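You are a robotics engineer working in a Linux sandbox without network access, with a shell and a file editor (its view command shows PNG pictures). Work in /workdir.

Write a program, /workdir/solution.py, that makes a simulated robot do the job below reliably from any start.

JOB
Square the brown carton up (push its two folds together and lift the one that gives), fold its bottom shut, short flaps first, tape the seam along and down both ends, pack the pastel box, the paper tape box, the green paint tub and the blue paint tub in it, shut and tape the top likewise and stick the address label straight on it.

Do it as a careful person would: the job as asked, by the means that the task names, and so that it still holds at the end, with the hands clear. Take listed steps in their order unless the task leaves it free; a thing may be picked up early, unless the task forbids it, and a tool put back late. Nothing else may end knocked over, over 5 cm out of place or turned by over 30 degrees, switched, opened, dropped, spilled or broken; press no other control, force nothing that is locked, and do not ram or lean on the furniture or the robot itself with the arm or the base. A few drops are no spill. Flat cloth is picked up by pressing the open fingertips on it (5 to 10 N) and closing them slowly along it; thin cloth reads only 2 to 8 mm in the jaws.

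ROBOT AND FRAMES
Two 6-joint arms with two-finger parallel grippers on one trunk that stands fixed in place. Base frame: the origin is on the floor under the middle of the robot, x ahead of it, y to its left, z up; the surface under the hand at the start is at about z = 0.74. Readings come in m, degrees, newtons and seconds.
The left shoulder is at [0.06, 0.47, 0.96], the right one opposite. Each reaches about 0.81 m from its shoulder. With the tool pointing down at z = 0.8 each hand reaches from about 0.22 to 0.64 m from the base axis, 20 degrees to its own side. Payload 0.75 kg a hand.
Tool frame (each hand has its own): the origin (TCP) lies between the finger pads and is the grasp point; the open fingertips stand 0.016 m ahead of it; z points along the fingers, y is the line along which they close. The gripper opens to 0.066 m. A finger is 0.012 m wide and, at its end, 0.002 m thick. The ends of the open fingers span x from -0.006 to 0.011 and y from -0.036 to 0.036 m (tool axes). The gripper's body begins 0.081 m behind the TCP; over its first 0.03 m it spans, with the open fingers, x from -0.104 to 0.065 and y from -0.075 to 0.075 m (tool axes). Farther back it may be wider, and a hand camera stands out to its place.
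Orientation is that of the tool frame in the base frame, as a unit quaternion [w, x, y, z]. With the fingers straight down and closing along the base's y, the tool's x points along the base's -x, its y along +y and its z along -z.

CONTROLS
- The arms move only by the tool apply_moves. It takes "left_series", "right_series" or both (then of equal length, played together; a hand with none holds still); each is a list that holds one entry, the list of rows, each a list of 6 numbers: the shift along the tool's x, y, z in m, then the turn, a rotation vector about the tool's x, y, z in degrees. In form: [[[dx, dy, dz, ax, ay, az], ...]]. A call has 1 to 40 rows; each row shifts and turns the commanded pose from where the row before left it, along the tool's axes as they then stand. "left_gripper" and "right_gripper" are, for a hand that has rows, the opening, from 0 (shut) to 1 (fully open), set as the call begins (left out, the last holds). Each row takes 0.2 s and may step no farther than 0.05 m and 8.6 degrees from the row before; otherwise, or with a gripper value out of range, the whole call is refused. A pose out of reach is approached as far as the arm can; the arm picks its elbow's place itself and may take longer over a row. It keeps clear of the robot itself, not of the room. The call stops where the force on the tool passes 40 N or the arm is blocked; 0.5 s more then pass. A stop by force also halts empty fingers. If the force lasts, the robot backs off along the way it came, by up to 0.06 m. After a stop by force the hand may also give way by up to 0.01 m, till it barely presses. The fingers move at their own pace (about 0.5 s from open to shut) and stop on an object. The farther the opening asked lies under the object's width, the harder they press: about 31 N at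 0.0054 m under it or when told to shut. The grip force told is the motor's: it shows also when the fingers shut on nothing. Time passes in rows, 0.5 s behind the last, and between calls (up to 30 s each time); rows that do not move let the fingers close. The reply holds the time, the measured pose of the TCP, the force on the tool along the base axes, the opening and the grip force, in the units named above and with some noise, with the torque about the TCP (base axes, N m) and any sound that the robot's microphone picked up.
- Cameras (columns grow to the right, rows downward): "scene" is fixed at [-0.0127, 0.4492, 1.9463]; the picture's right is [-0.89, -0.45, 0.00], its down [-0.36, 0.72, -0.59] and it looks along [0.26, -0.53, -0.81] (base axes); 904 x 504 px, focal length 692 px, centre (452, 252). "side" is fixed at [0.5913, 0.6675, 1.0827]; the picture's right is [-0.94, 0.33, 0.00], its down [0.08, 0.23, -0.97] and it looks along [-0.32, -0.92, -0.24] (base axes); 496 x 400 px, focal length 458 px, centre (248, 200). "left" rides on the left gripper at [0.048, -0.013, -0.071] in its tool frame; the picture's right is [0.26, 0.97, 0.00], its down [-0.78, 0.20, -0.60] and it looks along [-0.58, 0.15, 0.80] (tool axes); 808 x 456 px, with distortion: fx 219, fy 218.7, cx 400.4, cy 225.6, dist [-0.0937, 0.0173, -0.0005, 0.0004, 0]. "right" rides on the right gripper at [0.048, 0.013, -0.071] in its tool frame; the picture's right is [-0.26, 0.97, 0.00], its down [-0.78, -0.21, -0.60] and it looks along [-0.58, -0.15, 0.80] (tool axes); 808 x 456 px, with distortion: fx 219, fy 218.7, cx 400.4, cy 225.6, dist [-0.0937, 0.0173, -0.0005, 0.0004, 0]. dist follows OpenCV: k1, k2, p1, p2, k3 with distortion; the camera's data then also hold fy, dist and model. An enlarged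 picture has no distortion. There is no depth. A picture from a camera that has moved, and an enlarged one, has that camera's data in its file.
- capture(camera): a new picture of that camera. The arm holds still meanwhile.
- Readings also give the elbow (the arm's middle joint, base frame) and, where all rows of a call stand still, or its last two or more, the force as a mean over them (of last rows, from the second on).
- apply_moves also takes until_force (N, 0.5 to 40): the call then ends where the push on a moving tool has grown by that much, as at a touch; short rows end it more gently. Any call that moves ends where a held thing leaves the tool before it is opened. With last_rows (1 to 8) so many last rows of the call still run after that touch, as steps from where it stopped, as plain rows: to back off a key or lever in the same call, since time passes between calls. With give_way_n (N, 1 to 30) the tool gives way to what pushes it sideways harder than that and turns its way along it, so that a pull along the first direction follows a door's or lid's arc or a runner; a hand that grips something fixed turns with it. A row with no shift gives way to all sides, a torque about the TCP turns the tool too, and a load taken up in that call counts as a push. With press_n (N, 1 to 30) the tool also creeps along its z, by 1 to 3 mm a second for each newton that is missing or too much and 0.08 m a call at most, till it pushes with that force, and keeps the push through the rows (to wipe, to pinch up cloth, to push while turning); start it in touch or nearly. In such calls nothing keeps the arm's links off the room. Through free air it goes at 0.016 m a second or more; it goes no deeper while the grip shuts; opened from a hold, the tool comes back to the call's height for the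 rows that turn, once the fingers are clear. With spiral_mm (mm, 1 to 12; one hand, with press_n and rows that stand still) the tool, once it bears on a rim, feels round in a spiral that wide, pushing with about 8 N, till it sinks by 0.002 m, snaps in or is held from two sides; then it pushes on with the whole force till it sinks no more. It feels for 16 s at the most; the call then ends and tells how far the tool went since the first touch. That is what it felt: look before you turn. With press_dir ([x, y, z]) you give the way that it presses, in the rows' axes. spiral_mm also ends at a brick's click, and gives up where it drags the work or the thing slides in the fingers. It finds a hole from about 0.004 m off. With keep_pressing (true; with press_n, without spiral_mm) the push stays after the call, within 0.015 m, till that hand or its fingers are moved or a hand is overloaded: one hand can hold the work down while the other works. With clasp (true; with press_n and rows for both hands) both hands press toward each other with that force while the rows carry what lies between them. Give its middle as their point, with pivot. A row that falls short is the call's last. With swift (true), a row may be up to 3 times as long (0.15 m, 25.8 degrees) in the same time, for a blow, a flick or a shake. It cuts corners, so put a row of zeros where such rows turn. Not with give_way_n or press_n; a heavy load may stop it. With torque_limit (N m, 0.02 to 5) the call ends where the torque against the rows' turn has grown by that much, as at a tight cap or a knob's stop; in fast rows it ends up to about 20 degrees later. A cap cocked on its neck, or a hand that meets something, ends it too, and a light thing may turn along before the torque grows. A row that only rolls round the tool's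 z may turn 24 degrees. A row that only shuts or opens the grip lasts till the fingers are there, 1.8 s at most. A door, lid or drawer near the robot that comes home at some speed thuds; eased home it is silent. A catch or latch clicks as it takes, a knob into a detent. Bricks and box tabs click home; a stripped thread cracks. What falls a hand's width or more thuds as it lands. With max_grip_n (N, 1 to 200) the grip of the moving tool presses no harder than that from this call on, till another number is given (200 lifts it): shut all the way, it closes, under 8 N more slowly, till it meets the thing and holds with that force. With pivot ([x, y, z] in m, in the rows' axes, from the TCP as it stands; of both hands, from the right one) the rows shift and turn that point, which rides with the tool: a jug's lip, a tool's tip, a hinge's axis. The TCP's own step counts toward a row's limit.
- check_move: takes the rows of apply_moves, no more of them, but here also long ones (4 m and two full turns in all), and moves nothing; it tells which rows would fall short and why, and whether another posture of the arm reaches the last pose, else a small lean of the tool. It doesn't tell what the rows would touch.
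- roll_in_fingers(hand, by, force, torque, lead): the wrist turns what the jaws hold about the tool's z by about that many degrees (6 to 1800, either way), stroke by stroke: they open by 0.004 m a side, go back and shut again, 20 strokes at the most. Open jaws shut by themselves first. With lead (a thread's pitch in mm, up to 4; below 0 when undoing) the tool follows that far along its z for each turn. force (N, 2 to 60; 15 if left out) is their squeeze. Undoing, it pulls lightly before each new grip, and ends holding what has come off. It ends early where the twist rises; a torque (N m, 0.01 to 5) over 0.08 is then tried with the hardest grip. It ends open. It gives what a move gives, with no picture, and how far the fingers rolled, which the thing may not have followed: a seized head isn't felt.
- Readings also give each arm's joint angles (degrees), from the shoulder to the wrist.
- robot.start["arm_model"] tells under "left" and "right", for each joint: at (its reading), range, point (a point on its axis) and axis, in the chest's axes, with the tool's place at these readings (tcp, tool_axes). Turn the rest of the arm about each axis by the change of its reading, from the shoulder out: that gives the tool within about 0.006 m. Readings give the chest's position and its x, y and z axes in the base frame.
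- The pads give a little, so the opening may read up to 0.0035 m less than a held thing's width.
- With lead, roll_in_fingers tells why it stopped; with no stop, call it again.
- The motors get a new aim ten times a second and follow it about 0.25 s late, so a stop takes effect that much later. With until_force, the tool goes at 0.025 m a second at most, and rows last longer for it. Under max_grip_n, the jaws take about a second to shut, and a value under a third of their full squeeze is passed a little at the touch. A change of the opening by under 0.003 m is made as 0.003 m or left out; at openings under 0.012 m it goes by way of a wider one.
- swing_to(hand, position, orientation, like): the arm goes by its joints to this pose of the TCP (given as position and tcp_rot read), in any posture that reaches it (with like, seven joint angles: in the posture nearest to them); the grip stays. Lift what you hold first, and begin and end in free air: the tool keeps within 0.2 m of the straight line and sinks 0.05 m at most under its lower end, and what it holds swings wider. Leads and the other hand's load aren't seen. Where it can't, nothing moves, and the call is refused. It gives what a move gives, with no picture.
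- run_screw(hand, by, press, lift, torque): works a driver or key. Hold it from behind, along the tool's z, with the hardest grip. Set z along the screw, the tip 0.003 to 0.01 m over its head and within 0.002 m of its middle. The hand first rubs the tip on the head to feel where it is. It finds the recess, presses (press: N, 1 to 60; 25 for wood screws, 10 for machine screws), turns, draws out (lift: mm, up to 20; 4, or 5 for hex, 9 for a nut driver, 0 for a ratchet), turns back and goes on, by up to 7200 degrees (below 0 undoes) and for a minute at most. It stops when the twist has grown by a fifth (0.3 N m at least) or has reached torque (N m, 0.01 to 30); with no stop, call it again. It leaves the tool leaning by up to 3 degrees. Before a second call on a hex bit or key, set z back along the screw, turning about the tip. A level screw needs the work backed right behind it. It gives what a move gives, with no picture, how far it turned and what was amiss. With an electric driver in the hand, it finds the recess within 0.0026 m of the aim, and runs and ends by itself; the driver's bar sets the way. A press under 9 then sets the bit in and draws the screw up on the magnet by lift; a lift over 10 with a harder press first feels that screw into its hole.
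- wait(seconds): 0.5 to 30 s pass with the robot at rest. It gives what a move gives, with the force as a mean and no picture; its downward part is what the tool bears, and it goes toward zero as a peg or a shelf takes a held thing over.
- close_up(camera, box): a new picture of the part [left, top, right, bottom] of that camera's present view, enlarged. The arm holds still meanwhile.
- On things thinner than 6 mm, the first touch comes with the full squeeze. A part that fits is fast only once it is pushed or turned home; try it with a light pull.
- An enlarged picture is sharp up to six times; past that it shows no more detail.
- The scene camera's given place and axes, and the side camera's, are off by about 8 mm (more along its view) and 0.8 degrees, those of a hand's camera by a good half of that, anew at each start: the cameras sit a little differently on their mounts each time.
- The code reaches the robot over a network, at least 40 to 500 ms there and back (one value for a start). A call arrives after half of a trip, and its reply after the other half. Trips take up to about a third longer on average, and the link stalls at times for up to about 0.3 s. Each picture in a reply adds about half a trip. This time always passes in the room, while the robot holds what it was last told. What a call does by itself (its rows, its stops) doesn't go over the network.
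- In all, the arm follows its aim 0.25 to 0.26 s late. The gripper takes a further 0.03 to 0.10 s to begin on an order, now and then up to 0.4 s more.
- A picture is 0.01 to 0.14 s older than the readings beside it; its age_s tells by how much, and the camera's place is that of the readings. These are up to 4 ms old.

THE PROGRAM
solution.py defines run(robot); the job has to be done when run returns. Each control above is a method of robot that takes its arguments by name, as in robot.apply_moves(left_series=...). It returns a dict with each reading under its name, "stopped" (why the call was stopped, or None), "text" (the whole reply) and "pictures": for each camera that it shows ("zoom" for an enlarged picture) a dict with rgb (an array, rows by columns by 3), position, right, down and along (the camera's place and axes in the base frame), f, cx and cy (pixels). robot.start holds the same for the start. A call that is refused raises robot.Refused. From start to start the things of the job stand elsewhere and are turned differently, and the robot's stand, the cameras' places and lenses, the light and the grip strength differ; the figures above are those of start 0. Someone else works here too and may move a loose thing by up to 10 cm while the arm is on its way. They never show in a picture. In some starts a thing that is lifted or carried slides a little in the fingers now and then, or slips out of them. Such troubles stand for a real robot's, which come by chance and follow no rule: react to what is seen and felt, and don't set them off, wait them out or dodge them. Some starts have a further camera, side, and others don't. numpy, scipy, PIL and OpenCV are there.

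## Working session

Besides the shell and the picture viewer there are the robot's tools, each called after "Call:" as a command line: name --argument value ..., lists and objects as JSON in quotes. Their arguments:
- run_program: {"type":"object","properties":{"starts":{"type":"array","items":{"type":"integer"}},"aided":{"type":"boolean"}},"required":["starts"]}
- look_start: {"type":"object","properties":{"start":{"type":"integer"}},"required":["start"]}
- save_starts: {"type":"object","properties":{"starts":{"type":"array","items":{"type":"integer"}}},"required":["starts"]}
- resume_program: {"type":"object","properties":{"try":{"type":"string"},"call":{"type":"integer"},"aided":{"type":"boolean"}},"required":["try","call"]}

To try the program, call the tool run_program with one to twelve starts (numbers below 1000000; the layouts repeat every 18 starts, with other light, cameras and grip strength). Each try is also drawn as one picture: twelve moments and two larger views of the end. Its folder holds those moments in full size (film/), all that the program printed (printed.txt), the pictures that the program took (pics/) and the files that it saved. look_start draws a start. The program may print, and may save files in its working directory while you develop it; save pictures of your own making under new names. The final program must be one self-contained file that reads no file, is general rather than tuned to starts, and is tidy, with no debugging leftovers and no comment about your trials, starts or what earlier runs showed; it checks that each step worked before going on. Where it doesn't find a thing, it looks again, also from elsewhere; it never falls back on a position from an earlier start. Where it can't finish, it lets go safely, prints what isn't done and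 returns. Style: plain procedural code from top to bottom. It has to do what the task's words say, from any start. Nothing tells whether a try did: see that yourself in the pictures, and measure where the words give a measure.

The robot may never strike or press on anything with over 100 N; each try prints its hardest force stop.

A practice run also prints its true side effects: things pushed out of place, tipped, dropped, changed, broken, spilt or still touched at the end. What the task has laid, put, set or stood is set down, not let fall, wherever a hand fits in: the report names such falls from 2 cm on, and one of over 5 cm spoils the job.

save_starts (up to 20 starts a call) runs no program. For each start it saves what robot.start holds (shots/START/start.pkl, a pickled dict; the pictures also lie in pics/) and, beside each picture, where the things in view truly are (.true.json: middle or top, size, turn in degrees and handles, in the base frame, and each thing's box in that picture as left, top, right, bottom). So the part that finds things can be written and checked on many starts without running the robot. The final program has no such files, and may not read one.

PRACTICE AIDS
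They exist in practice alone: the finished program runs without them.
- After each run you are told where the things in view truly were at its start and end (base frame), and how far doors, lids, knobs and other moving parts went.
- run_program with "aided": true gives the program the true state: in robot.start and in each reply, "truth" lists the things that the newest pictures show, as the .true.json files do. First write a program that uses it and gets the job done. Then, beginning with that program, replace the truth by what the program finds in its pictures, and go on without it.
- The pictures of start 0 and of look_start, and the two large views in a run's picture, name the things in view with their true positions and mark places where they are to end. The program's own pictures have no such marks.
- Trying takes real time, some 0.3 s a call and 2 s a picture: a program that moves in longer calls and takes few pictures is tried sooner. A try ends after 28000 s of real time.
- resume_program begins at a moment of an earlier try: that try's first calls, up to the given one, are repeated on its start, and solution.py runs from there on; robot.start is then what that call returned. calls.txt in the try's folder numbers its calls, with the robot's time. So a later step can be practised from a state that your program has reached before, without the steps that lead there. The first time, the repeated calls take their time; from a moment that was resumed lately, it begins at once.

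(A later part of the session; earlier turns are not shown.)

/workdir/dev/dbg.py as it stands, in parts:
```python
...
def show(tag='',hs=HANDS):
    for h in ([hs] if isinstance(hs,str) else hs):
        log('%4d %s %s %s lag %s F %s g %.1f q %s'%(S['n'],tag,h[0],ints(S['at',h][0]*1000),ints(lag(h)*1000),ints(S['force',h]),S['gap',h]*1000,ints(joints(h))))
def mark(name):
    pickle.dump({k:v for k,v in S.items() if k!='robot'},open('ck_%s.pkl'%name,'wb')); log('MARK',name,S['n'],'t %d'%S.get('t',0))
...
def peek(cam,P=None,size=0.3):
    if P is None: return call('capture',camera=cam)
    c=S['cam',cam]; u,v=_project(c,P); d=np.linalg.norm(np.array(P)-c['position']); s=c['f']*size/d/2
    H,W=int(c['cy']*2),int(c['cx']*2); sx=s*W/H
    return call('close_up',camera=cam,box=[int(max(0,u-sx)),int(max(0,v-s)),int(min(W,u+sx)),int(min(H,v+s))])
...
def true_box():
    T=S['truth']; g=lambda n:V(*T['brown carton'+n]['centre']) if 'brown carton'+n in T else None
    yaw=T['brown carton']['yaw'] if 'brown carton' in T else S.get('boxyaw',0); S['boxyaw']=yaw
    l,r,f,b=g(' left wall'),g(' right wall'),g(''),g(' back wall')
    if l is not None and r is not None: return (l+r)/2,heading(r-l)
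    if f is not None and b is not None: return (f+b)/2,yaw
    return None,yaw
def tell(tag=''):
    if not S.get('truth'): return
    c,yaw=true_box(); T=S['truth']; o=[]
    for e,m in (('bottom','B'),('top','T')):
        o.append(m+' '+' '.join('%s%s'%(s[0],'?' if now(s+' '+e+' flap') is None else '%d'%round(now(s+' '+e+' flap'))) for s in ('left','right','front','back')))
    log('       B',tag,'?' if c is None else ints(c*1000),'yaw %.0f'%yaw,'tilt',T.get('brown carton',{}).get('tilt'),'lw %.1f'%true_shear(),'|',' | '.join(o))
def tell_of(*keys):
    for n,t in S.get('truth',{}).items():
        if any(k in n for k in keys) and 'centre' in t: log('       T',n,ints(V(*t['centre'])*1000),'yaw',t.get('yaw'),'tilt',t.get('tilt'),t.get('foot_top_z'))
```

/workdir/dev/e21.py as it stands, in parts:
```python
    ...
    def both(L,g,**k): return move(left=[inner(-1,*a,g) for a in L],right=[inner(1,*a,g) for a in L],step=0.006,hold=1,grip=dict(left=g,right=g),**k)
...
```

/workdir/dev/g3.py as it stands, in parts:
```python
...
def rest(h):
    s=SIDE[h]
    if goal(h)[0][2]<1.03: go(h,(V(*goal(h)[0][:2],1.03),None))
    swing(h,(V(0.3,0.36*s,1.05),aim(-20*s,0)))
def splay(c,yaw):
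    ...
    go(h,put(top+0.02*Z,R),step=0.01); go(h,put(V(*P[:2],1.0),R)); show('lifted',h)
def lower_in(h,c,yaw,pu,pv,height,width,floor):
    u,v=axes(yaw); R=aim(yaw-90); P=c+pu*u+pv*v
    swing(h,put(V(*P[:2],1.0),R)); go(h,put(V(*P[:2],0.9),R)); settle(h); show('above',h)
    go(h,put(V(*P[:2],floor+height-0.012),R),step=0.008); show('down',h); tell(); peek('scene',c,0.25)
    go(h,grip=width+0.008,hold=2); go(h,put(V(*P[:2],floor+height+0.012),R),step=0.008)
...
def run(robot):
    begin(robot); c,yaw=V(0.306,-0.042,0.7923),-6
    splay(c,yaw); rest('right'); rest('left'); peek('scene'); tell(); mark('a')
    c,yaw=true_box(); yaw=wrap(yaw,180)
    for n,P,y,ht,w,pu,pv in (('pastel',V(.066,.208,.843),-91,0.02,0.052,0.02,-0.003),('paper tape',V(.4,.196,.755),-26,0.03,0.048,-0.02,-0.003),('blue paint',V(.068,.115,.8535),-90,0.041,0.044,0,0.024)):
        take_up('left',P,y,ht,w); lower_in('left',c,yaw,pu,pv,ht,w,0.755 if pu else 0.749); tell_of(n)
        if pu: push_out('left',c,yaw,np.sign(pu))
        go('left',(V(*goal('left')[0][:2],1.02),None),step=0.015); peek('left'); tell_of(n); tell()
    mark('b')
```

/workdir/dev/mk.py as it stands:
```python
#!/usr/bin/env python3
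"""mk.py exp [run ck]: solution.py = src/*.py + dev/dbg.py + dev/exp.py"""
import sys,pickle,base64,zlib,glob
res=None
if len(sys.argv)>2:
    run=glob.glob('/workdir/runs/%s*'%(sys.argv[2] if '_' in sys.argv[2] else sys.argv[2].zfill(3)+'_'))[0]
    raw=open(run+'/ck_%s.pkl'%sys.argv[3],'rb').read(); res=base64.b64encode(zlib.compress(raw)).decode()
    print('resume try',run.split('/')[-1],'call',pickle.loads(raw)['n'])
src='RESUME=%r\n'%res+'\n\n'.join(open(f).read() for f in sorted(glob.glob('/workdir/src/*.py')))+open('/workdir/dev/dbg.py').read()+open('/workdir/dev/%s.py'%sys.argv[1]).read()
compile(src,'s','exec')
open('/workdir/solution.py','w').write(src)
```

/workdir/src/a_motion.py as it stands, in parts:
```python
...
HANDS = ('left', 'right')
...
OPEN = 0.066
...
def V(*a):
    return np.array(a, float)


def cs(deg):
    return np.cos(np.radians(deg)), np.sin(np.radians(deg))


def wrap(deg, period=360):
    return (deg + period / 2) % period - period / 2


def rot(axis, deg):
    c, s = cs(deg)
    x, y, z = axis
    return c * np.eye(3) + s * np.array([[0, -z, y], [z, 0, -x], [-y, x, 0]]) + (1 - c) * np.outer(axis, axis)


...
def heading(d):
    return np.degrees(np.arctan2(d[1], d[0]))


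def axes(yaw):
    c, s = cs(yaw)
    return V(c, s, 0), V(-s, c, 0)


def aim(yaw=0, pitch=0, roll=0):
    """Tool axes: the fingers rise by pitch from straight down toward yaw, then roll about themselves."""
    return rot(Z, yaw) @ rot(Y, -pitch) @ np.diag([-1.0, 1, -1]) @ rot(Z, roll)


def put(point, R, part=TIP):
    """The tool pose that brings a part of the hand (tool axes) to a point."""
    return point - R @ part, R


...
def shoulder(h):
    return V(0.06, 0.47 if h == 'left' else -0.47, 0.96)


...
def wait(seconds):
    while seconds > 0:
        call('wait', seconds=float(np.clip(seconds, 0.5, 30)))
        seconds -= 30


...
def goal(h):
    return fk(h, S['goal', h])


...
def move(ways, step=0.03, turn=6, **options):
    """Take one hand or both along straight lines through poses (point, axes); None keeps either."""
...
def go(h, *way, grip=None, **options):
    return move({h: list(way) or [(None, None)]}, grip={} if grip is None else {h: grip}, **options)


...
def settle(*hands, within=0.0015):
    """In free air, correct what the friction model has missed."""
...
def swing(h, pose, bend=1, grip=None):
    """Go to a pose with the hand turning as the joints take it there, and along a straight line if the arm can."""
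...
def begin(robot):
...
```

```bash
cd /workdir
python3 - <<'E'
s=open('dev/g3.py').read()
s=s.replace("""    splay(c,yaw); rest('right'); rest('left'); peek('scene'); tell(); mark('a')
    c,yaw=true_box(); yaw=wrap(yaw,180)
""","""    c,yaw=V(0.304,-0.042,0.7923),-7
    tell_of('box','tub')
""")
open('dev/g4.py','w').write(s)
E
python3 dev/mk.py g4 64 a; cat dev/z.sh dev/last.sh; cat runs/064*/log.txt | tail -30
```

```text
resume try 064_start7 call 305
#!/bin/bash
# z.sh n cols [pattern] : montage of the last n pictures of the last run, cells 400 px wide
R=$(/workdir/dev/last.sh); python3 - "$1" "$2" $(ls $R/pics/*${3:-zoom}*.png | grep -v /000_) <<'P'
import sys
from PIL import Image, ImageDraw
n,cols=int(sys.argv[1]),int(sys.argv[2]); fs=sys.argv[3:][-n:]; W,H=400,290
M=Image.new('RGB',(W*cols,H*((len(fs)+cols-1)//cols)))
for k,f in enumerate(fs):
    im=Image.open(f).convert('RGB'); im.thumbnail((W,H),Image.LANCZOS); d=ImageDraw.Draw(im); d.rectangle([0,0,60,11],fill='black'); d.text((2,0),f.split('/')[-1][:-4],fill='yellow'); M.paste(im,(k%cols*W,k//cols*H))
M.save('/workdir/pics/a.png')
P
#!/bin/bash
ls -d /workdir/runs/* | sort -V | tail -${1:-1} | head -1
 290 over l 316,58,969 lag 0,0,0 F 3,-3,0 g 50.2 q 54,19,83,11,67,44
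 290 over r 296,-142,969 lag 0,-1,-1 F 1,2,0 g 49.8 q 50,3,106,9,59,53
       B in 306,-42,792 yaw 174 tilt 90 lw 87.2 | B l? r? f90 b90 | T l0 r0 f1 b1
       B shut 306,-41,792 yaw 174 tilt 90 lw 87.2 | B l? r? f90 b90 | T l0 r0 f-14 b-14
       B out 45 304,-42,792 yaw 174 tilt 90 lw 87.2 | B l? r? f90 b90 | T l0 r0 f-44 b-44
       B out 75 304,-41,792 yaw 174 tilt 90 lw 87.2 | B l? r? f90 b90 | T l0 r0 f-74 b-73
       B out 95 304,-42,792 yaw 174 tilt 90 lw 87.2 | B l98 r? f90 b90 | T l0 r0 f-93 b-94
 295 splayed l 319,87,839 lag -1,0,1 F 0,1,1 g 2.3 q 34,49,118,118,88,-78
 295 splayed r 292,-172,837 lag 0,-1,0 F -3,-3,1 g 2.3 q 25,47,138,121,98,-94
       B  304,-42,792 yaw 174 tilt 90 lw 87.2 | B l98 r? f90 b90 | T l0 r0 f-93 b-94
       B back 304,-42,792 yaw 174 tilt 90 lw 87.2 | B l? r? f90 b90 | T l0 r0 f-57 b-57
       B free 304,-42,792 yaw 174 tilt 90 lw 87.2 | B l? r? f90 b90 | T l0 r0 f-55 b-55
       B  ? yaw 173 tilt 90 lw -1.0 | B l? r? f? b? | T l? r? f-55 b?
MARK a 305 t 745
 309 gripped l 66,207,858 lag 0,1,1 F 0,0,-1 g 51.7 q 89,-3,136,0,47,-2
 311 lifted l 67,206,1016 lag 1,0,0 F 1,-4,1 g 51.7 q 88,-17,116,0,81,-2
```

Call:
resume_program --try "064_start7" --call 305 --aided true

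```text
start 7: the program crashed; ended at 760 s after 6 calls; force stops 0; side effects: kit paint blue is still touched; kit pastels is still touched; picture: runs/065_start7/film.png
truly, at the start (base frame, m): brown carton middle [0.351, -0.136, 0.742], turned -66.0 degrees; pastel box middle [0.305, 0.077, 0.75], turned -4.0 degrees; brown carton inside top [0.311, -0.154, 0.813], turned -66.0 degrees; paper tape box middle [0.4, 0.196, 0.755], turned -26.0 degrees; green paint tub middle [0.51, -0.047, 0.76], turned -75.0 degrees; blue paint tub middle [0.429, 0.042, 0.76], turned 22.0 degrees; address label middle [0.535, 0.093, 0.815], turned -66.0 degrees; brown carton back wall middle [0.407, -0.264, 0.751], turned to 178.0 degrees (shut 90.0, open 0.0); brown carton back top flap middle [0.486, -0.23, 0.751], turned to 0.0 degrees (shut 90.0, open 0.0); brown carton back bottom flap middle [0.328, -0.299, 0.751], turned to 0.0 degrees (shut 90.0, open 0.0); brown carton front top flap middle [0.431, -0.102, 0.742], turned to 0.0 degrees (shut 90.0, open 0.0); brown carton left wall middle [0.339, -0.108, 0.748], turned to 2.0 degrees (shut 90.0, open 0.0); brown carton front bottom flap middle [0.272, -0.17, 0.742], turned to 0.0 degrees (shut 90.0, open 0.0); brown carton left top flap middle [0.415, -0.076, 0.748], turned to 0.0 degrees (shut 90.0, open 0.0); blue tape gun middle [0.437, -0.494, 0.769], turned 4.0 degrees; brown carton left bottom flap middle [0.264, -0.141, 0.748], turned to 0.0 degrees (shut 90.0, open 0.0)
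truly, at the end (base frame, m): brown carton middle [0.299, -0.114, 0.792], turned 173.0 degrees; pastel box middle [0.071, 0.207, 1.002], turned -92.0 degrees; paper tape box middle [0.4, 0.196, 0.755], turned -26.0 degrees; green paint tub middle [0.51, -0.047, 0.76], turned -75.0 degrees; blue paint tub middle [0.068, 0.115, 0.853], turned -19.0 degrees; address label middle [0.535, 0.093, 0.815], turned -66.0 degrees; brown carton front top flap middle [0.296, -0.143, 0.864], turned to -55.0 degrees (shut 90.0, open 0.0); brown carton right top flap middle [0.203, -0.031, 0.875], turned to 0.1 degrees (shut 90.0, open 0.0); brown carton back top flap middle [0.312, 0.059, 0.863], turned to -55.2 degrees (shut 90.0, open 0.0); green brush pen cap middle [0.267, 0.29, 0.768], turned -90.0 degrees; orange brush pen cap middle [0.267, 0.33, 0.768], turned -90.0 degrees; blue tape gun middle [0.44, -0.494, 0.769], turned 3.0 degrees; brown carton right wall middle [0.203, -0.031, 0.792], turned to 87.2 degrees (shut 90.0, open 0.0); brown carton left top flap middle [0.405, -0.054, 0.875], turned to -0.1 degrees (shut 90.0, open 0.0); brown carton back wall middle [0.309, 0.029, 0.792], turned to 92.8 degrees (shut 90.0, open 0.0); cap board middle [0.267, 0.41, 0.751], turned -90.0 degrees
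truly, parts that move: brown carton back wall turns from 90 (shut) to 0 (open) degrees: 178 at the start, 92.8 to 178 on the way, 92.8 at the end; brown carton back top flap turns from 90 (shut) to 0 (open) degrees: 0 at the start, -93.6 to 1.1 on the way, -55.2 at the end; brown carton back bottom flap turns from 90 (shut) to 0 (open) degrees: 0 at the start, 0 to 90.5 on the way, 90.4 at the end; brown carton front top flap turns from 90 (shut) to 0 (open) degrees: 0 at the start, -93.3 to 0.8 on the way, -55 at the end; brown carton left wall turns from 90 (shut) to 0 (open) degrees: 2 at the start, 2 to 87.2 on the way, 87.2 at the end; brown carton front bottom flap turns from 90 (shut) to 0 (open) degrees: 0 at the start, 0 to 90.5 on the way, 90.4 at the end; brown carton left top flap turns from 90 (shut) to 0 (open) degrees: 0 at the start, -0.1 to 0 on the way, -0.1 at the end; brown carton left bottom flap turns from 90 (shut) to 0 (open) degrees: 0 at the start, 0 to 97.8 on the way, 97.8 at the end
Traceback (most recent call last):
  File "solution.py", line 402, in run
    take_up('left',P,y,ht,w); lower_in('left',c,yaw,pu,pv,ht,w,0.755 if pu else 0.749); tell_of(n)
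                              ~~~~~~~~^^^^^^^^^^^^^^^^^^^^^^^^^^^^^^^^^^^^^^^^^^^^^^^^
  File "solution.py", line 390, in lower_in
    swing(h,put(V(*P[:2],1.0),R)); go(h,put(V(*P[:2],0.9),R)); settle(h); show('above',h)
    ~~~~~^^^^^^^^^^^^^^^^^^^^^^^^
  File "solution.py", line 274, in swing
    raise Failed('the %s arm cannot reach %s' % (h, np.round(pose[0], 3)))
<run_path>.Failed: the left arm cannot reach [ 0.323 -0.049  1.016]
```

```bash
cd /workdir; cat $(dev/last.sh)/log.txt; dev/z.sh 6 3
```

```text
       T pastel box 66,208,843 yaw -91.0 tilt 0 [0.833, 0.853]
       T paper tape box 400,196,755 yaw -26.0 tilt 0 [0.74, 0.77]
       T green paint tub 510,-47,760 yaw -75.0 tilt 0 [0.74, 0.781]
       T blue paint tub 68,115,853 yaw -19.0 tilt 0 [0.833, 0.874]
 309 gripped l 66,207,857 lag 0,1,0 F 0,-1,-1 g 51.7 q 89,-3,136,0,47,-2
 311 lifted l 66,206,1017 lag 1,0,1 F 1,-5,1 g 51.7 q 88,-17,116,0,81,-3ls: cannot access '/workdir/runs/065_start7/pics/*zoom*.png': No such file or directory
Traceback (most recent call last):
AttributeError: '_idat' object has no attribute 'fileno'

During handling of the above exception, another exception occurred:

Traceback (most recent call last):
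  File "<stdin>", line 7, in <module>
ValueError: cannot write empty image
```

View /workdir/pics/a.png

```bash
cd /workdir; python3 - <<'E'
s=open('dev/g4.py').read()
s=s.replace("""def lower_in(""","""def reach(h,P,R):
    side=axes(heading(P-shoulder(h)))[1]
    for a in range(0,40,2):
        p,Q=put(P,rot(side,-a)@R)
        if np.linalg.norm(p-0.2*Q[:,2]-shoulder(h))<0.597: break
    return p,Q
def lower_in(""")
s=s.replace("swing(h,put(V(*P[:2],1.0),R)); go(h,put(V(*P[:2],0.9),R)); settle(h); show('above',h)","swing(h,reach(h,V(*P[:2],0.98),R)); go(h,*[reach(h,V(*P[:2],z),R) for z in (0.94,0.9,0.87)]); settle(h); show('above',h)")
s=s.replace("go('left',(V(*goal('left')[0][:2],1.02),None),step=0.015);","P=goal('left')[0]; R=goal('left')[1]; go('left',*[reach('left',V(*P[:2],z),R) for z in (0.86,0.9,0.94,0.98)],step=0.015);")
open('dev/g4.py','w').write(s)
E
python3 dev/mk.py g4 64 a
```

```text
resume try 064_start7 call 305
```

Call:
resume_program --try "064_start7" --call 305 --aided true

```text
start 7: the program ran to its end; ended at 875 s after 57 calls; force stops 0; side effects: kit carton right is still touched; picture: runs/066_start7/film.png
truly, at the start (base frame, m): brown carton middle [0.351, -0.136, 0.742], turned -66.0 degrees; pastel box middle [0.305, 0.077, 0.75], turned -4.0 degrees; brown carton inside top [0.311, -0.154, 0.813], turned -66.0 degrees; paper tape box middle [0.4, 0.196, 0.755], turned -26.0 degrees; green paint tub middle [0.51, -0.047, 0.76], turned -75.0 degrees; blue paint tub middle [0.429, 0.042, 0.76], turned 22.0 degrees; address label middle [0.535, 0.093, 0.815], turned -66.0 degrees; brown carton back wall middle [0.407, -0.264, 0.751], turned to 178.0 degrees (shut 90.0, open 0.0); brown carton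 back top flap middle [0.486, -0.23, 0.751], turned to 0.0 degrees (shut 90.0, open 0.0); brown carton back bottom flap middle [0.328, -0.299, 0.751], turned to 0.0 degrees (shut 90.0, open 0.0); brown carton front top flap middle [0.431, -0.102, 0.742], turned to 0.0 degrees (shut 90.0, open 0.0); brown carton left wall middle [0.339, -0.108, 0.748], turned to 2.0 degrees (shut 90.0, open 0.0); brown carton front bottom flap middle [0.272, -0.17, 0.742], turned to 0.0 degrees (shut 90.0, open 0.0); brown carton left top flap middle [0.415, -0.076, 0.748], turned to 0.0 degrees (shut 90.0, open 0.0); blue tape gun middle [0.437, -0.494, 0.769], turned 4.0 degrees; brown carton left bottom flap middle [0.264, -0.141, 0.748], turned to 0.0 degrees (shut 90.0, open 0.0)
truly, at the end (base frame, m): brown carton middle [0.276, -0.117, 0.792], turned 171.0 degrees; pastel box middle [0.298, -0.057, 0.756], turned -101.0 degrees; paper tape box middle [0.247, -0.038, 0.762], turned -98.0 degrees; green paint tub middle [0.51, -0.047, 0.76], turned -75.0 degrees; blue paint tub middle [0.307, -0.026, 0.787], turned -26.0 degrees; address label middle [0.535, 0.093, 0.815], turned -66.0 degrees; brown carton left top flap middle [0.385, -0.06, 0.875], turned to -1.3 degrees (shut 90.0, open 0.0); brown carton back top flap middle [0.295, 0.055, 0.864], turned to -54.8 degrees (shut 90.0, open 0.0); brown carton right top flap middle [0.206, -0.033, 0.866], turned to 42.2 degrees (shut 90.0, open 0.0); brown carton front top flap middle [0.272, -0.145, 0.864], turned to -54.7 degrees (shut 90.0, open 0.0); brown carton back wall middle [0.291, 0.026, 0.792], turned to 92.8 degrees (shut 90.0, open 0.0); brown carton left wall middle [0.384, -0.06, 0.792], turned to 87.2 degrees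 (shut 90.0, open 0.0); brown carton right wall middle [0.183, -0.03, 0.792], turned to 87.2 degrees (shut 90.0, open 0.0); brown carton back bottom flap middle [0.285, -0.009, 0.742], turned to 90.2 degrees (shut 90.0, open 0.0); brown carton left bottom flap middle [0.349, -0.057, 0.746], turned to 89.9 degrees (shut 90.0, open 0.0); brown carton front bottom flap middle [0.281, -0.081, 0.742], turned to 90.2 degrees (shut 90.0, open 0.0)
truly, parts that move: brown carton back wall turns from 90 (shut) to 0 (open) degrees: 178 at the start, 92.7 to 178 on the way, 92.8 at the end; brown carton back top flap turns from 90 (shut) to 0 (open) degrees: 0 at the start, -55.2 to 0 on the way, -54.8 at the end; brown carton back bottom flap turns from 90 (shut) to 0 (open) degrees: 0 at the start, 0 to 90.4 on the way, 90.2 at the end; brown carton front top flap turns from 90 (shut) to 0 (open) degrees: 0 at the start, -55 to 0 on the way, -54.7 at the end; brown carton left wall turns from 90 (shut) to 0 (open) degrees: 2 at the start, 2 to 87.3 on the way, 87.2 at the end; brown carton front bottom flap turns from 90 (shut) to 0 (open) degrees: 0 at the start, 0 to 90.4 on the way, 90.2 at the end; brown carton left top flap turns from 90 (shut) to 0 (open) degrees: 0 at the start, -3.1 to 0 on the way, -1.3 at the end; brown carton left bottom flap turns from 90 (shut) to 0 (open) degrees: 0 at the start, 0 to 97.8 on the way, 89.9 at the end
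```

```bash
cd /workdir; cat $(dev/last.sh)/log.txt; dev/z.sh 6 3 '[mt].'
```

```text
       T pastel box 66,208,843 yaw -91.0 tilt 0 [0.833, 0.853]
       T paper tape box 400,196,755 yaw -26.0 tilt 0 [0.74, 0.77]
       T green paint tub 510,-47,760 yaw -75.0 tilt 0 [0.74, 0.781]
       T blue paint tub 68,115,853 yaw -19.0 tilt 0 [0.833, 0.874]
 309 gripped l 66,207,857 lag 0,1,0 F 0,-4,0 g 51.7 q 89,-3,136,0,47,-2
 311 lifted l 67,206,1017 lag 1,0,1 F 1,-6,3 g 51.7 q 88,-17,116,0,81,-3
 313 above l 324,-49,887 lag 0,1,1 F 10,-19,2 g 51.7 q 63,56,32,0,92,-34
 314 down l 324,-48,782 lag 1,1,3 F -7,16,-1 g 51.7 q 63,61,43,0,76,-34
       B  304,-42,792 yaw 174 tilt 90 lw 87.2 | B l96 r96 f90 b90 | T l0 r? f-55 b?
       T pastel box 324,-51,757 yaw -98.0 tilt 6 [0.744, 0.77]
 319 behind l 288,-45,777 lag 1,0,-1 F 2,-8,-3 g 0.0 q 66,56,54,0,71,-31
 321 pushed l 315,-51,783 lag -1,-2,5 F -3,6,0 g 46.4 q 64,60,46,0,75,-33
       B  328,-48,792 yaw 173 tilt 90 lw 87.2 | B l90 r96 f90 b90 | T l? r0 f-55 b-55
       T pastel box 350,-56,757 yaw -98.0 tilt 6 [0.744, 0.77]
       B  328,-47,792 yaw 173 tilt 90 lw 87.2 | B l? r96 f90 b? | T l0 r0 f-55 b-55
 329 gripped l 402,195,775 lag 1,0,1 F -4,3,0 g 46.7 q 39,34,98,0,48,13
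 331 lifted l 402,194,1015 lag 1,-1,-1 F -1,1,-3 g 46.7 q 39,16,77,0,87,13
 336 above l 284,-44,887 lag 0,0,1 F 3,-9,0 g 46.7 q 66,48,48,0,84,-31
 337 down l 294,-50,824 lag 10,-5,35 F 2,8,21 g 46.7 q 66,51,54,0,72,-31
       B  309,-46,818 yaw 173 tilt 89 lw 87.2 | B l90 r96 f90 b90 | T l? r49 f-55 b?
       T paper tape box 288,-42,788 yaw -96.0 tilt 35 [0.761, 0.815]
 342 behind l 321,-52,789 lag 2,-3,11 F -8,19,2 g 0.0 q 63,60,44,0,75,-34
 344 pushed l 298,-46,786 lag 7,0,8 F -1,10,1 g 45.6 q 65,55,53,0,71,-31
       B  284,-46,792 yaw 171 tilt 90 lw 87.3 | B l90 r90 f90 b90 | T l-1 r43 f? b-55
       T paper tape box 246,-38,762 yaw -98.0 tilt 0 [0.747, 0.777]
       B  284,-45,792 yaw 172 tilt 90 lw 87.3 | B l90 r? f90 b? | T l-1 r42 f-55 b-55
 352 gripped l 68,114,879 lag 0,1,1 F -1,-3,-1 g 42.9 q 89,9,115,0,56,-2
 354 lifted l 68,113,1017 lag 0,0,1 F 1,-4,2 g 42.9 q 89,0,98,0,81,-1
 356 above l 306,-20,887 lag 0,0,1 F -6,11,-4 g 42.9 q 63,44,54,0,81,-34
 357 down l 307,-24,811 lag 1,-4,17 F -6,12,4 g 42.6 q 63,49,61,0,69,-34
       B  284,-46,792 yaw 171 tilt 90 lw 87.2 | B l90 r90 f90 b90 | T l-1 r42 f? b-55
       T blue paint tub 307,-26,787 yaw -26.0 tilt 5 [0.764, 0.81]
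       T blue paint tub 307,-26,787 yaw -26.0 tilt 5 [0.764, 0.81]
       B  284,-45,792 yaw 172 tilt 90 lw 87.2 | B l90 r? f90 b90 | T l-1 r42 f-55 b-55
MARK b 362 t 874ls: cannot access '/workdir/runs/066_start7/pics/*[mt].*.png': No such file or directory
Traceback (most recent call last):
AttributeError: '_idat' object has no attribute 'fileno'

During handling of the above exception, another exception occurred:

Traceback (most recent call last):
  File "<stdin>", line 7, in <module>
ValueError: cannot write empty image
```

View /workdir/pics/a.png

```bash
cd /workdir; dev/z.sh 6 3 '[mt]'
```

```text
(no output)
```

View /workdir/pics/a.png

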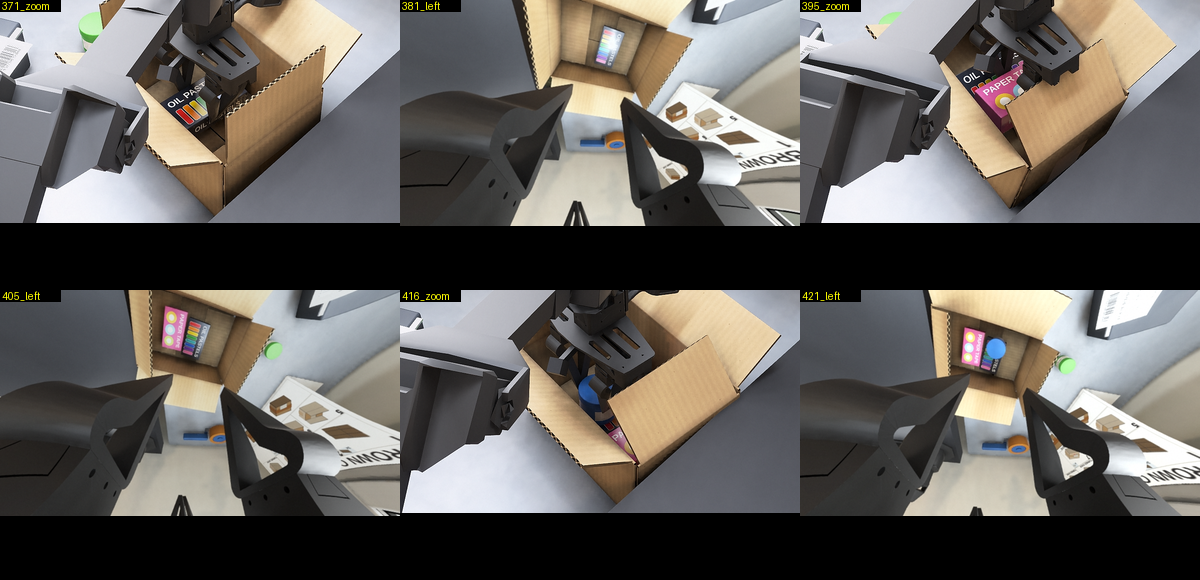

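```bash
cd /workdir
cat > dev/g5.py <<'E'
SIDE={'left':1,'right':-1}
def rest(h):
    s=SIDE[h]
    if goal(h)[0][2]<1.03: go(h,(V(*goal(h)[0][:2],1.03),None))
    swing(h,(V(0.3,0.36*s,1.05),aim(-20*s,0)))
def jaw(h,c,yaw,a,r=0.058):
    co,si=cs(a); s=SIDE[h]
    return c+0.0505*Z+s*axes(yaw)[1]*(0.0718+r*si)+r*co*Z,aim(yaw-90*s,a,-90*s)
def splay(c,yaw):
    J=lambda h,a,r=0.058:jaw(h,c,yaw,a,r)
    for h in HANDS: swing(h,(J(h,15,0.11)[0]+0.02*Z,J(h,15)[1]),grip=0.05)
    settle(*HANDS)
    move({h:[(J(h,15)[0]+0.04*Z,None),J(h,15)] for h in HANDS},step=0.01)
    move({h:(None,None) for h in HANDS},grip=dict(left=0,right=0),hold=2)
    move({h:[J(h,a) for a in range(25,96,10)] for h in HANDS},step=0.008); wait(12); tell()
    let_flap('left',c,yaw)
def let_flap(h,c,yaw):
    J=lambda a,r=0.058:jaw(h,c,yaw,a,r)
    go(h,*[J(a) for a in (85,75,65,57)],step=0.01); go(h,grip=0.03,hold=1)
    go(h,J(57,0.1),(J(57,0.1)[0]+0.08*Z,None),step=0.015); tell('free')
def reach(h,P,R):
    side=axes(heading(P-shoulder(h)))[1]
    for a in range(0,40,2):
        p,Q=put(P,rot(side,-a)@R)
        if np.linalg.norm(p-0.2*Q[:,2]-shoulder(h))<0.597: break
    return p,Q
def take_up(h,P,yaw,height,pitch):
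    R=aim(yaw,pitch); top=P+height/2*Z
    swing(h,reach(h,V(*P[:2],0.98),R),grip=OPEN); go(h,put(top+0.02*Z,R)); settle(h)
    go(h,put(top-0.013*Z,R),step=0.01); go(h,grip=0,hold=4,max_grip_n=12); show('gripped',h)
    go(h,put(top+0.02*Z,R),step=0.01); go(h,reach(h,V(*P[:2],0.98),R))
def lower_in(h,c,yaw,pu,pv,height,width,pitch,tilt):
    u,v=axes(yaw); R=rot(v,-tilt*np.sign(pu))@aim(yaw-90,pitch); P=c+pu*u+pv*v
    co,si=cs(tilt); low=(0.748 if pu else 0.745)+(height-0.013)*co+width/2*si
    at=lambda z:reach(h,V(*P[:2],z),R)
    swing(h,at(0.98)); go(h,*[at(z) for z in (0.94,0.9,0.87)]); settle(h); show('above',h)
    go(h,at(low+0.02),step=0.015); go(h,at(low),step=0.004); show('down'); tell(); peek('scene',c,0.25)
    go(h,grip=min(OPEN,width+0.012),hold=2); go(h,*[at(z) for z in (low+0.03,0.84,0.87,0.9,0.94,0.98)],step=0.015)
def run(robot):
    begin(robot); c,yaw=V(0.306,-0.042,0.7923),-6
    splay(c,yaw); go('left',(V(*goal('left')[0][:2],1.0),None)); mark('a'); c=V(0.304,-0.042,0.7923)
    for n,P,y,ht,w,pu,pv,pitch,tilt in (('pastel',V(.066,.208,.843),-91,0.02,0.052,0.058,-0.010,4,22),('paper tape',V(.4,.196,.755),-26,0.03,0.048,-0.053,-0.010,4,22),('blue paint',V(.068,.115,.8535),-90,0.041,0.044,0,-0.038,10,0)):
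        take_up('left',P,y,ht,pitch); lower_in('left',c,yaw,pu,pv,ht,w,pitch,tilt); peek('left'); tell_of(n); tell()
    mark('b')
E
python3 dev/mk.py g5 63 b
```

```text
resume try 063_start7 call 287
```

Call:
resume_program --try "063_start7" --call 287 --aided true

```text
start 7: the program ran to its end; ended at 847 s after 63 calls; force stops 0; side effects: kit carton front top is still touched; picture: runs/067_start7/film.png
truly, at the start (base frame, m): brown carton middle [0.351, -0.136, 0.742], turned -66.0 degrees; pastel box middle [0.305, 0.077, 0.75], turned -4.0 degrees; brown carton inside top [0.311, -0.154, 0.813], turned -66.0 degrees; paper tape box middle [0.4, 0.196, 0.755], turned -26.0 degrees; green paint tub middle [0.51, -0.047, 0.76], turned -75.0 degrees; blue paint tub middle [0.429, 0.042, 0.76], turned 22.0 degrees; address label middle [0.535, 0.093, 0.815], turned -66.0 degrees; brown carton back wall middle [0.407, -0.264, 0.751], turned to 178.0 degrees (shut 90.0, open 0.0); brown carton back top flap middle [0.486, -0.23, 0.751], turned to 0.0 degrees (shut 90.0, open 0.0); brown carton back bottom flap middle [0.328, -0.299, 0.751], turned to 0.0 degrees (shut 90.0, open 0.0); brown carton front top flap middle [0.431, -0.102, 0.742], turned to 0.0 degrees (shut 90.0, open 0.0); brown carton left wall middle [0.339, -0.108, 0.748], turned to 2.0 degrees (shut 90.0, open 0.0); brown carton front bottom flap middle [0.272, -0.17, 0.742], turned to 0.0 degrees (shut 90.0, open 0.0); brown carton left top flap middle [0.415, -0.076, 0.748], turned to 0.0 degrees (shut 90.0, open 0.0); blue tape gun middle [0.437, -0.494, 0.769], turned 4.0 degrees; brown carton left bottom flap middle [0.264, -0.141, 0.748], turned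 to 0.0 degrees (shut 90.0, open 0.0)
truly, at the end (base frame, m): brown carton middle [0.301, -0.107, 0.792], turned 174.0 degrees; pastel box middle [0.367, -0.064, 0.762], turned -96.0 degrees; brown carton inside top [0.309, -0.031, 0.756], turned 174.0 degrees; paper tape box middle [0.247, -0.049, 0.767], turned -99.0 degrees; green paint tub middle [0.51, -0.047, 0.76], turned -75.0 degrees; blue paint tub middle [0.304, -0.081, 0.766], turned -25.0 degrees; address label middle [0.535, 0.093, 0.815], turned -66.0 degrees; brown carton front top flap middle [0.297, -0.148, 0.84], turned to -86.8 degrees (shut 90.0, open 0.0); brown carton front bottom flap middle [0.305, -0.066, 0.746], turned to 90.2 degrees (shut 90.0, open 0.0); brown carton left top flap middle [0.406, -0.056, 0.882], turned to -0.1 degrees (shut 90.0, open 0.0); brown carton right top flap middle [0.203, -0.035, 0.882], turned to 0.1 degrees (shut 90.0, open 0.0); brown carton left wall middle [0.407, -0.047, 0.8], turned to 87.2 degrees (shut 90.0, open 0.0); brown carton right wall middle [0.204, -0.025, 0.8], turned to 87.2 degrees (shut 90.0, open 0.0); brown carton left bottom flap middle [0.372, -0.039, 0.753], turned to 89.8 degrees (shut 90.0, open 0.0); brown carton back top flap middle [0.312, 0.056, 0.882], turned to -54.5 degrees (shut 90.0, open 0.0); brown carton right bottom flap middle [0.24, -0.022, 0.754], turned to 89.8 degrees (shut 90.0, open 0.0)
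truly, parts that move: brown carton back wall turns from 90 (shut) to 0 (open) degrees: 178 at the start, 92.8 to 178 on the way, 92.8 at the end; brown carton back top flap turns from 90 (shut) to 0 (open) degrees: 0 at the start, -93.5 to 1.1 on the way, -54.5 at the end; brown carton back bottom flap turns from 90 (shut) to 0 (open) degrees: 0 at the start, 0 to 90.5 on the way, 90.2 at the end; brown carton front top flap turns from 90 (shut) to 0 (open) degrees: 0 at the start, -93.6 to 0.8 on the way, -86.8 at the end; brown carton left wall turns from 90 (shut) to 0 (open) degrees: 2 at the start, 2 to 87.2 on the way, 87.2 at the end; brown carton front bottom flap turns from 90 (shut) to 0 (open) degrees: 0 at the start, 0 to 90.5 on the way, 90.2 at the end; brown carton left top flap turns from 90 (shut) to 0 (open) degrees: 0 at the start, -0.1 to 0 on the way, -0.1 at the end; brown carton left bottom flap turns from 90 (shut) to 0 (open) degrees: 0 at the start, 0 to 97.8 on the way, 89.8 at the end
```

```bash
cd /workdir; cat $(dev/last.sh)/log.txt; dev/z.sh 6 3 '[mt]'
```

```text
       B  306,-42,792 yaw 174 tilt 90 lw 87.2 | B l98 r96 f90 b90 | T l0 r0 f-94 b-93
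       B free 306,-27,826 yaw 174 tilt 66 lw 87.2 | B l98 r? f90 b? | T l0 r0 f-69 b-55
MARK a 298 t 734
 303 gripped l 67,207,858 lag 1,0,1 F 0,1,-1 g 51.7 q 88,-5,139,0,42,-3
 307 above l 355,-57,885 lag 1,1,0 F -4,10,-4 g 51.7 q 66,46,54,-18,66,-25
 309 down l 357,-57,788 lag 2,1,9 F -5,13,2 g 51.7 q 66,54,60,-21,54,-20
 309 down r 292,-171,837 lag 0,0,-1 F -1,0,0 g 2.7 q 26,48,138,121,98,-94
       B  304,-34,802 yaw 174 tilt 82 lw 87.2 | B l90 r96 f90 b90 | T l0 r? f-84 b-55
       T pastel box 367,-58,765 yaw -96.0 tilt 10 [0.747, 0.783]
       B  305,-34,804 yaw 174 tilt 80 lw 87.2 | B l90 r96 f90 b? | T l0 r0 f-83 b-55
 318 gripped l 401,197,775 lag 0,1,1 F -3,2,0 g 46.7 q 39,32,103,-1,42,14
 326 above l 257,-48,888 lag 1,0,3 F -2,3,-2 g 46.7 q 62,55,37,20,96,-32
 328 down l 254,-50,794 lag -2,-2,6 F -8,15,1 g 46.7 q 62,60,45,21,84,-37
 328 down r 292,-171,836 lag -1,0,-1 F 0,0,0 g 2.7 q 26,48,138,121,98,-94
       B  304,-34,803 yaw 174 tilt 81 lw 87.2 | B l90 r90 f90 b90 | T l? r0 f-83 b?
       T paper tape box 247,-45,770 yaw -99.0 tilt 10 [0.748, 0.792]
       B  305,-34,803 yaw 174 tilt 80 lw 87.2 | B l90 r90 f90 b? | T l0 r0 f-83 b-54
 338 gripped l 67,116,876 lag -1,0,-1 F -1,-4,0 g 42.6 q 89,4,123,0,43,-2
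 344 above l 300,-79,886 lag 0,0,0 F 9,-20,1 g 42.6 q 65,51,44,5,77,-32
 346 down l 302,-77,793 lag 2,2,4 F -8,20,-1 g 42.6 q 64,56,51,5,64,-33
 346 down r 292,-171,836 lag 0,0,-1 F 0,-2,0 g 2.3 q 26,48,138,121,98,-94
       B  306,-36,800 yaw 174 tilt 83 lw 87.2 | B l90 r90 f90 b90 | T l0 r? f-87 b?
       T blue paint tub 304,-81,766 yaw -25.0 tilt 7 [0.743, 0.79]
       B  306,-36,800 yaw 174 tilt 83 lw 87.2 | B l90 r90 f90 b? | T l0 r0 f-87 b-54
MARK b 350 t 846
```

View /workdir/pics/a.png

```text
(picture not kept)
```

```bash
cd /workdir
cat dev/e21.py; cat dev/f1.py; cat dev/f2.py; cat dev/f4.py
```

```text
def run(robot):
    begin(robot); T=(0.002,0,0.015)
    c,yaw=box(); u=rot(Z,yaw)@X
    R={-1:aim(yaw,22,-90),1:aim(yaw+180,22,90)}
    def inner(s,du,dz,g):
        """inner fingertip du inside the hinge, dz above it"""
        return at_tip(c+(0.047+dz)*Z+s*u*(0.098-du),R[s],(0.002,-g/2*np.sign(R[s][:,1]@u*s),0.016))
    move(left=(S['cmd','left'][0]+0.05*Z-0.02*u,None),right=(S['cmd','right'][0]+0.05*Z+0.02*u,None),quiet=True,grip=dict(left=0.066,right=0.066))
    fine('left',*inner(-1,0.04,0.04,0.066)); fine('right',*inner(1,0.04,0.04,0.066))
    def both(L,g,**k): return move(left=[inner(-1,*a,g) for a in L],right=[inner(1,*a,g) for a in L],step=0.006,hold=1,grip=dict(left=g,right=g),**k)
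    both([(0.04,0.0),(0.035,-0.025)],0.066); box_truth('down')
    for g in (0.05,0.04,0.03,0.024,0.019,0.015):
        both([(min(0.035,g*0.93-0.004),-0.025)],g); box_truth('gap %g'%g)
    snap('scene'); snap('right')
    pause(15); box_truth('held'); show()
    move(left=(None,None),right=(None,None),grip=dict(left=0.05,right=0.05),hold=3,quiet=True); box_truth('open')
    move(left=(S['cmd','left'][0]+0.06*Z,None),right=(S['cmd','right'][0]+0.06*Z,None),quiet=True,step=0.01); box_truth('up')
    move(left=(S['cmd','left'][0]+0.08*Z-0.08*u,None),right=(S['cmd','right'][0]+0.08*Z+0.08*u,None),quiet=True)
    pause(20); snap('scene'); box_truth('20s')
    mark('b')
ROLLER=V(0.1415,-0.051,0.0); GRIP=V(-0.055,-0.015,0.0)
def gun_R(dyaw,beta):
    d=axes(dyaw)[0]; c,s=cs(beta); x=-d*c-Z*s; y=-d*s+Z*c; return np.c_[x,y,np.cross(x,y)]
def tool_for(roller,G,gam=45): return roller+G@(GRIP-ROLLER), G@aim(0,gam,180)
def run(robot):
    begin(robot); show('start')
    c,yaw=true_box()
    def pinch(c,yaw,dz=0): return (c-0.072*axes(yaw)[1]+(0.09+dz)*Z,aim(yaw,0,180))
    go('right',pinch(c,yaw,0.05),grip=0.04); show('over','right'); settle('right'); show('settled','right')
    go('right',pinch(c,yaw),step=0.015); show('down','right'); go('right',grip=0,hold=2); tell('pinched')
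    c1=V(0.33,-0.10,c[2]); go('right',pinch(c1,-25),step=0.01,turn=3); show('turned','right'); tell()
    go('right',grip=0.04,hold=1); shift('right',0.08*Z); tell('free')
    c,yaw=true_box(); u,v=axes(yaw); LOW=V(0.010,0,0.016)
    R={1:aim(yaw-90,65),-1:aim(yaw+90,55)}; du={1:-0.025,-1:0.045}
    def tip(s,ph,r,dz=0):
        co,si=cs(ph); return put(c+du[s]*u+0.0505*Z+s*v*(0.0718-r*si+0.002*co)+(r*co+0.002*si+dz)*Z,R[s],LOW)
    shift('right',-0.1*v+0.03*Z,grip=0)
    swing('right',(tip(-1,-15,0.055)[0]-0.05*v+0.04*Z,R[-1])); swing('left',(tip(1,-15,0.055)[0]+0.05*v+0.06*Z,R[1]),grip=OPEN); show('swung')
    move(dict(left=tip(1,-15,0.055),right=tip(-1,-15,0.055))); show('near'); settle(*HANDS); show('settled')
    rad=lambda a:0.055-0.012*min(max(a,0),90)/90
    for L in ((0,15,30),(45,60),(75,90),(95,)):
        move(dict(left=[tip(1,a,rad(a)) for a in L],right=[tip(-1,a,rad(a)) for a in L]),step=0.008); tell('fold %d'%L[-1])
    show('folded'); wait(10); show('waited'); tell()
    go('left',tip(1,90,0.05,0.005),tip(1,90,0.097,0.005),tip(1,90,0.097,-0.005),step=0.006); tell('crossed'); show('crossed')
    shift('right',0.06*Z,step=0.01); shift('right',-0.12*v+0.08*Z); tell('one hand'); peek('scene'); peek('left')
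    mark('a')
    G=rot(Z,4); g=V(.437,-.494,.769); p,Rg=g+G@GRIP-0.002*Z,G@aim(0,10,180)
    swing('right',(p+0.2*Z,Rg),grip=0.05); go('right',(p-0.045*Rg[:,2],Rg)); show('pre','right'); settle('right'); go('right',(p,Rg),step=0.015); show('at','right')
    go('right',grip=0,hold=2); tell_of('gun')
    S['load','right']=0.3
    go('right',(p+0.2*Z,Rg),step=0.015); show('lifted','right'); tell_of('gun'); peek('scene'); peek('right')
    mark('b')
    for be in (120,90):
        P=c+0.15*u+0.1*Z
        if be==120: swing('right',tool_for(P-0.12*v,gun_R(yaw+180,100)))
        go('right',tool_for(P,gun_R(yaw+180,be))); show('be %d'%be,'right'); settle('right'); show('settled','right'); peek('side',P+0.1*Z,0.4); tell_of('gun')
        p,Rt=S['at','right']; t=S['truth'].get('blue tape gun')
        if t: log('centre in tool',ints(Rt.T@(V(*t['centre'])-p)*1000),'model',ints(aim(0,45,180).T@-GRIP*1000),'trim',S['trim','right'].round(2))
    tell(); mark('c')
ROLLER=V(0.1415,-0.051,0.0); GRIP=V(-0.060,-0.015,-0.006)
def gun_R(dyaw,beta):
    d=axes(dyaw)[0]; c,s=cs(beta); x=-d*c-Z*s; y=-d*s+Z*c; return np.c_[x,y,np.cross(x,y)]
def tool_for(roller,G,gam=50): return roller+G@(GRIP-ROLLER), G@aim(0,gam,180)
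def inhand():
    p,Rt=S['at','right']; t=S['truth'].get('blue tape gun')
    if t: log('       gun in tool',ints(Rt.T@(V(*t['centre'])-p)*1000),'tilt',t['tilt'],t['foot_top_z'])
def run(robot):
    begin(robot); S['load','right']=0.35
    shift('left',0.09*Z,step=0.01); tell('off')
    c,yaw=true_box(); u,v=axes(yaw); LOW=V(0.010,0,0.016); top=c+0.0523*Z
    RH=aim(yaw,40)
    swing('left',put(top-0.06*u+0.09*Z,RH,LOW)); settle('left'); tell('over')
    go('left',put(top-0.06*u,RH,LOW),step=0.008,hold=2); show('down','left'); tell()
    for F in (14,18,22,26):
        S['push','left']=-F*Z; go('left',hold=5); show('push %d'%F,'left'); tell()
        if lag('left')[2]<0.002: break
    c,yaw=true_box(); u,v=axes(yaw); top=c+0.0523*Z
    def at(pu,pz,be,pv=0): return tool_for(top+pu*u+pv*v+pz*Z,gun_R(yaw+180,be))
    def to(*W,**k):
        S['heard']=[]; go('right',*[at(*w) for w in W],step=0.005,turn=2,**k); show('to %d %d %d'%(W[-1][0]*1000,W[-1][1]*1000,W[-1][2]),'right')
    swing('right',at(0.13,0.05,100,-0.13)); go('right',at(0.135,0.03,105))
    to((0.13,-0.045,110)); settle('right'); inhand()
    mark('a')
    for pu in np.arange(0.108,0.075,-0.006):
        to((pu,-0.045,110))
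        if S['heard'] or S['gap','right']>0.0223: break
    inhand(); tell()
    to((pu,-0.025,110)); to((pu+0.002,-0.005,110)); to((0.106,0.012,108),(0.10,0.024,102),(0.088,0.024,95)); peek('side',top+0.1*u,0.12)
    to((0.088,0.012,92)); peek('side',top+0.1*u,0.12)
    S['push','right']=-4*Z
    to((0.06,0.012,86)); to((0.04,0.012,82)); peek('side',top+0.08*u,0.12); peek('scene',top+0.05*u,0.2); tell(); inhand()
    mark('b')
    if S['gap','right']>0.023: return
    S['push','left']=0*Z; shift('left',0.04*Z,step=0.008); tell('holder off')
    RS=aim(yaw-90,50)
    go('left',(goal('left')[0]+0.1*v-0.02*u,None)); swing('left',put(top+0.09*v+0.04*Z,RS,LOW)); go('left',put(top+0.056*v+0.012*Z,RS,LOW)); settle('left')
    go('left',put(top+0.056*v,RS,LOW),step=0.005); S['push','left']=-10*Z; go('left',hold=3); show('side','left'); tell()
    to((0.0,0.012,76)); to((-0.05,0.012,66)); to((-0.095,0.012,50)); peek('side',top-0.08*u,0.15); inhand(); tell()
    mark('c')
    S['push','right']=3*(u-Z); to((-0.108,0.010,40),(-0.1156,0.0,30)); peek('side',top-0.1*u,0.15)
    S['push','right']=5*u; to((-0.1136,-0.03,25)); to((-0.1136,-0.07,25)); peek('side',top-0.1*u-0.03*Z,0.2); tell()
    mark('d')
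    for be in (35,42,48,54,60):
        to((-0.1136,-0.07,be))
        if 'snap' in S['heard']: break
    peek('side',top-0.1*u-0.03*Z,0.2); tell()
    S['push','right']=0*u; to((-0.15,-0.06,50)); peek('side',top-0.1*u-0.03*Z,0.2); peek('scene',c,0.3)
    mark('e')
ROLLER=V(0.1415,-0.051,0.0); GRIP=V(-0.060,-0.015,-0.006)
def gun_R(dyaw,beta):
    d=axes(dyaw)[0]; c,s=cs(beta); x=-d*c-Z*s; y=-d*s+Z*c; return np.c_[x,y,np.cross(x,y)]
def tool_for(roller,G,gam=50): return roller+G@(GRIP-ROLLER), G@aim(0,gam,180)
def inhand():
    p,Rt=S['at','right']; t=S['truth'].get('blue tape gun')
    if t: log('       gun in tool',ints(Rt.T@(V(*t['centre'])-p)*1000),'tilt',t['tilt'],t['foot_top_z'])
def run(robot):
    begin(robot); wait(0.5)
    c,yaw=V(.329,-.105,.861),-18; u,v=axes(yaw); top=c+0.0523*Z
    def at(pu,pz,be,pv=0): return tool_for(top+pu*u+pv*v+pz*Z,gun_R(yaw+180,be))
    def to(*W,**k):
        S['heard']=[]; go('right',*[at(*w) for w in W],step=0.005,turn=2,**k); show('to %d %d %d'%(W[-1][0]*1000,W[-1][1]*1000,W[-1][2]),'right')
    pk=lambda:peek('side',top-0.11*u-0.03*Z,0.16)
    S['push','left']=-16*Z; go('left',hold=2)
    to((-0.102,-0.015,36)); to((-0.098,-0.02,36))
    to((-0.098,-0.035,36)); to((-0.098,-0.045,36)); pk(); tell(); inhand()
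    for be in (46,54,62,70,78,86):
        to((-0.098,-0.045,be)); pk()
        if 'snap' in S['heard']: break
    tell(); inhand()
    to((-0.15,-0.04,be)); pk()
```

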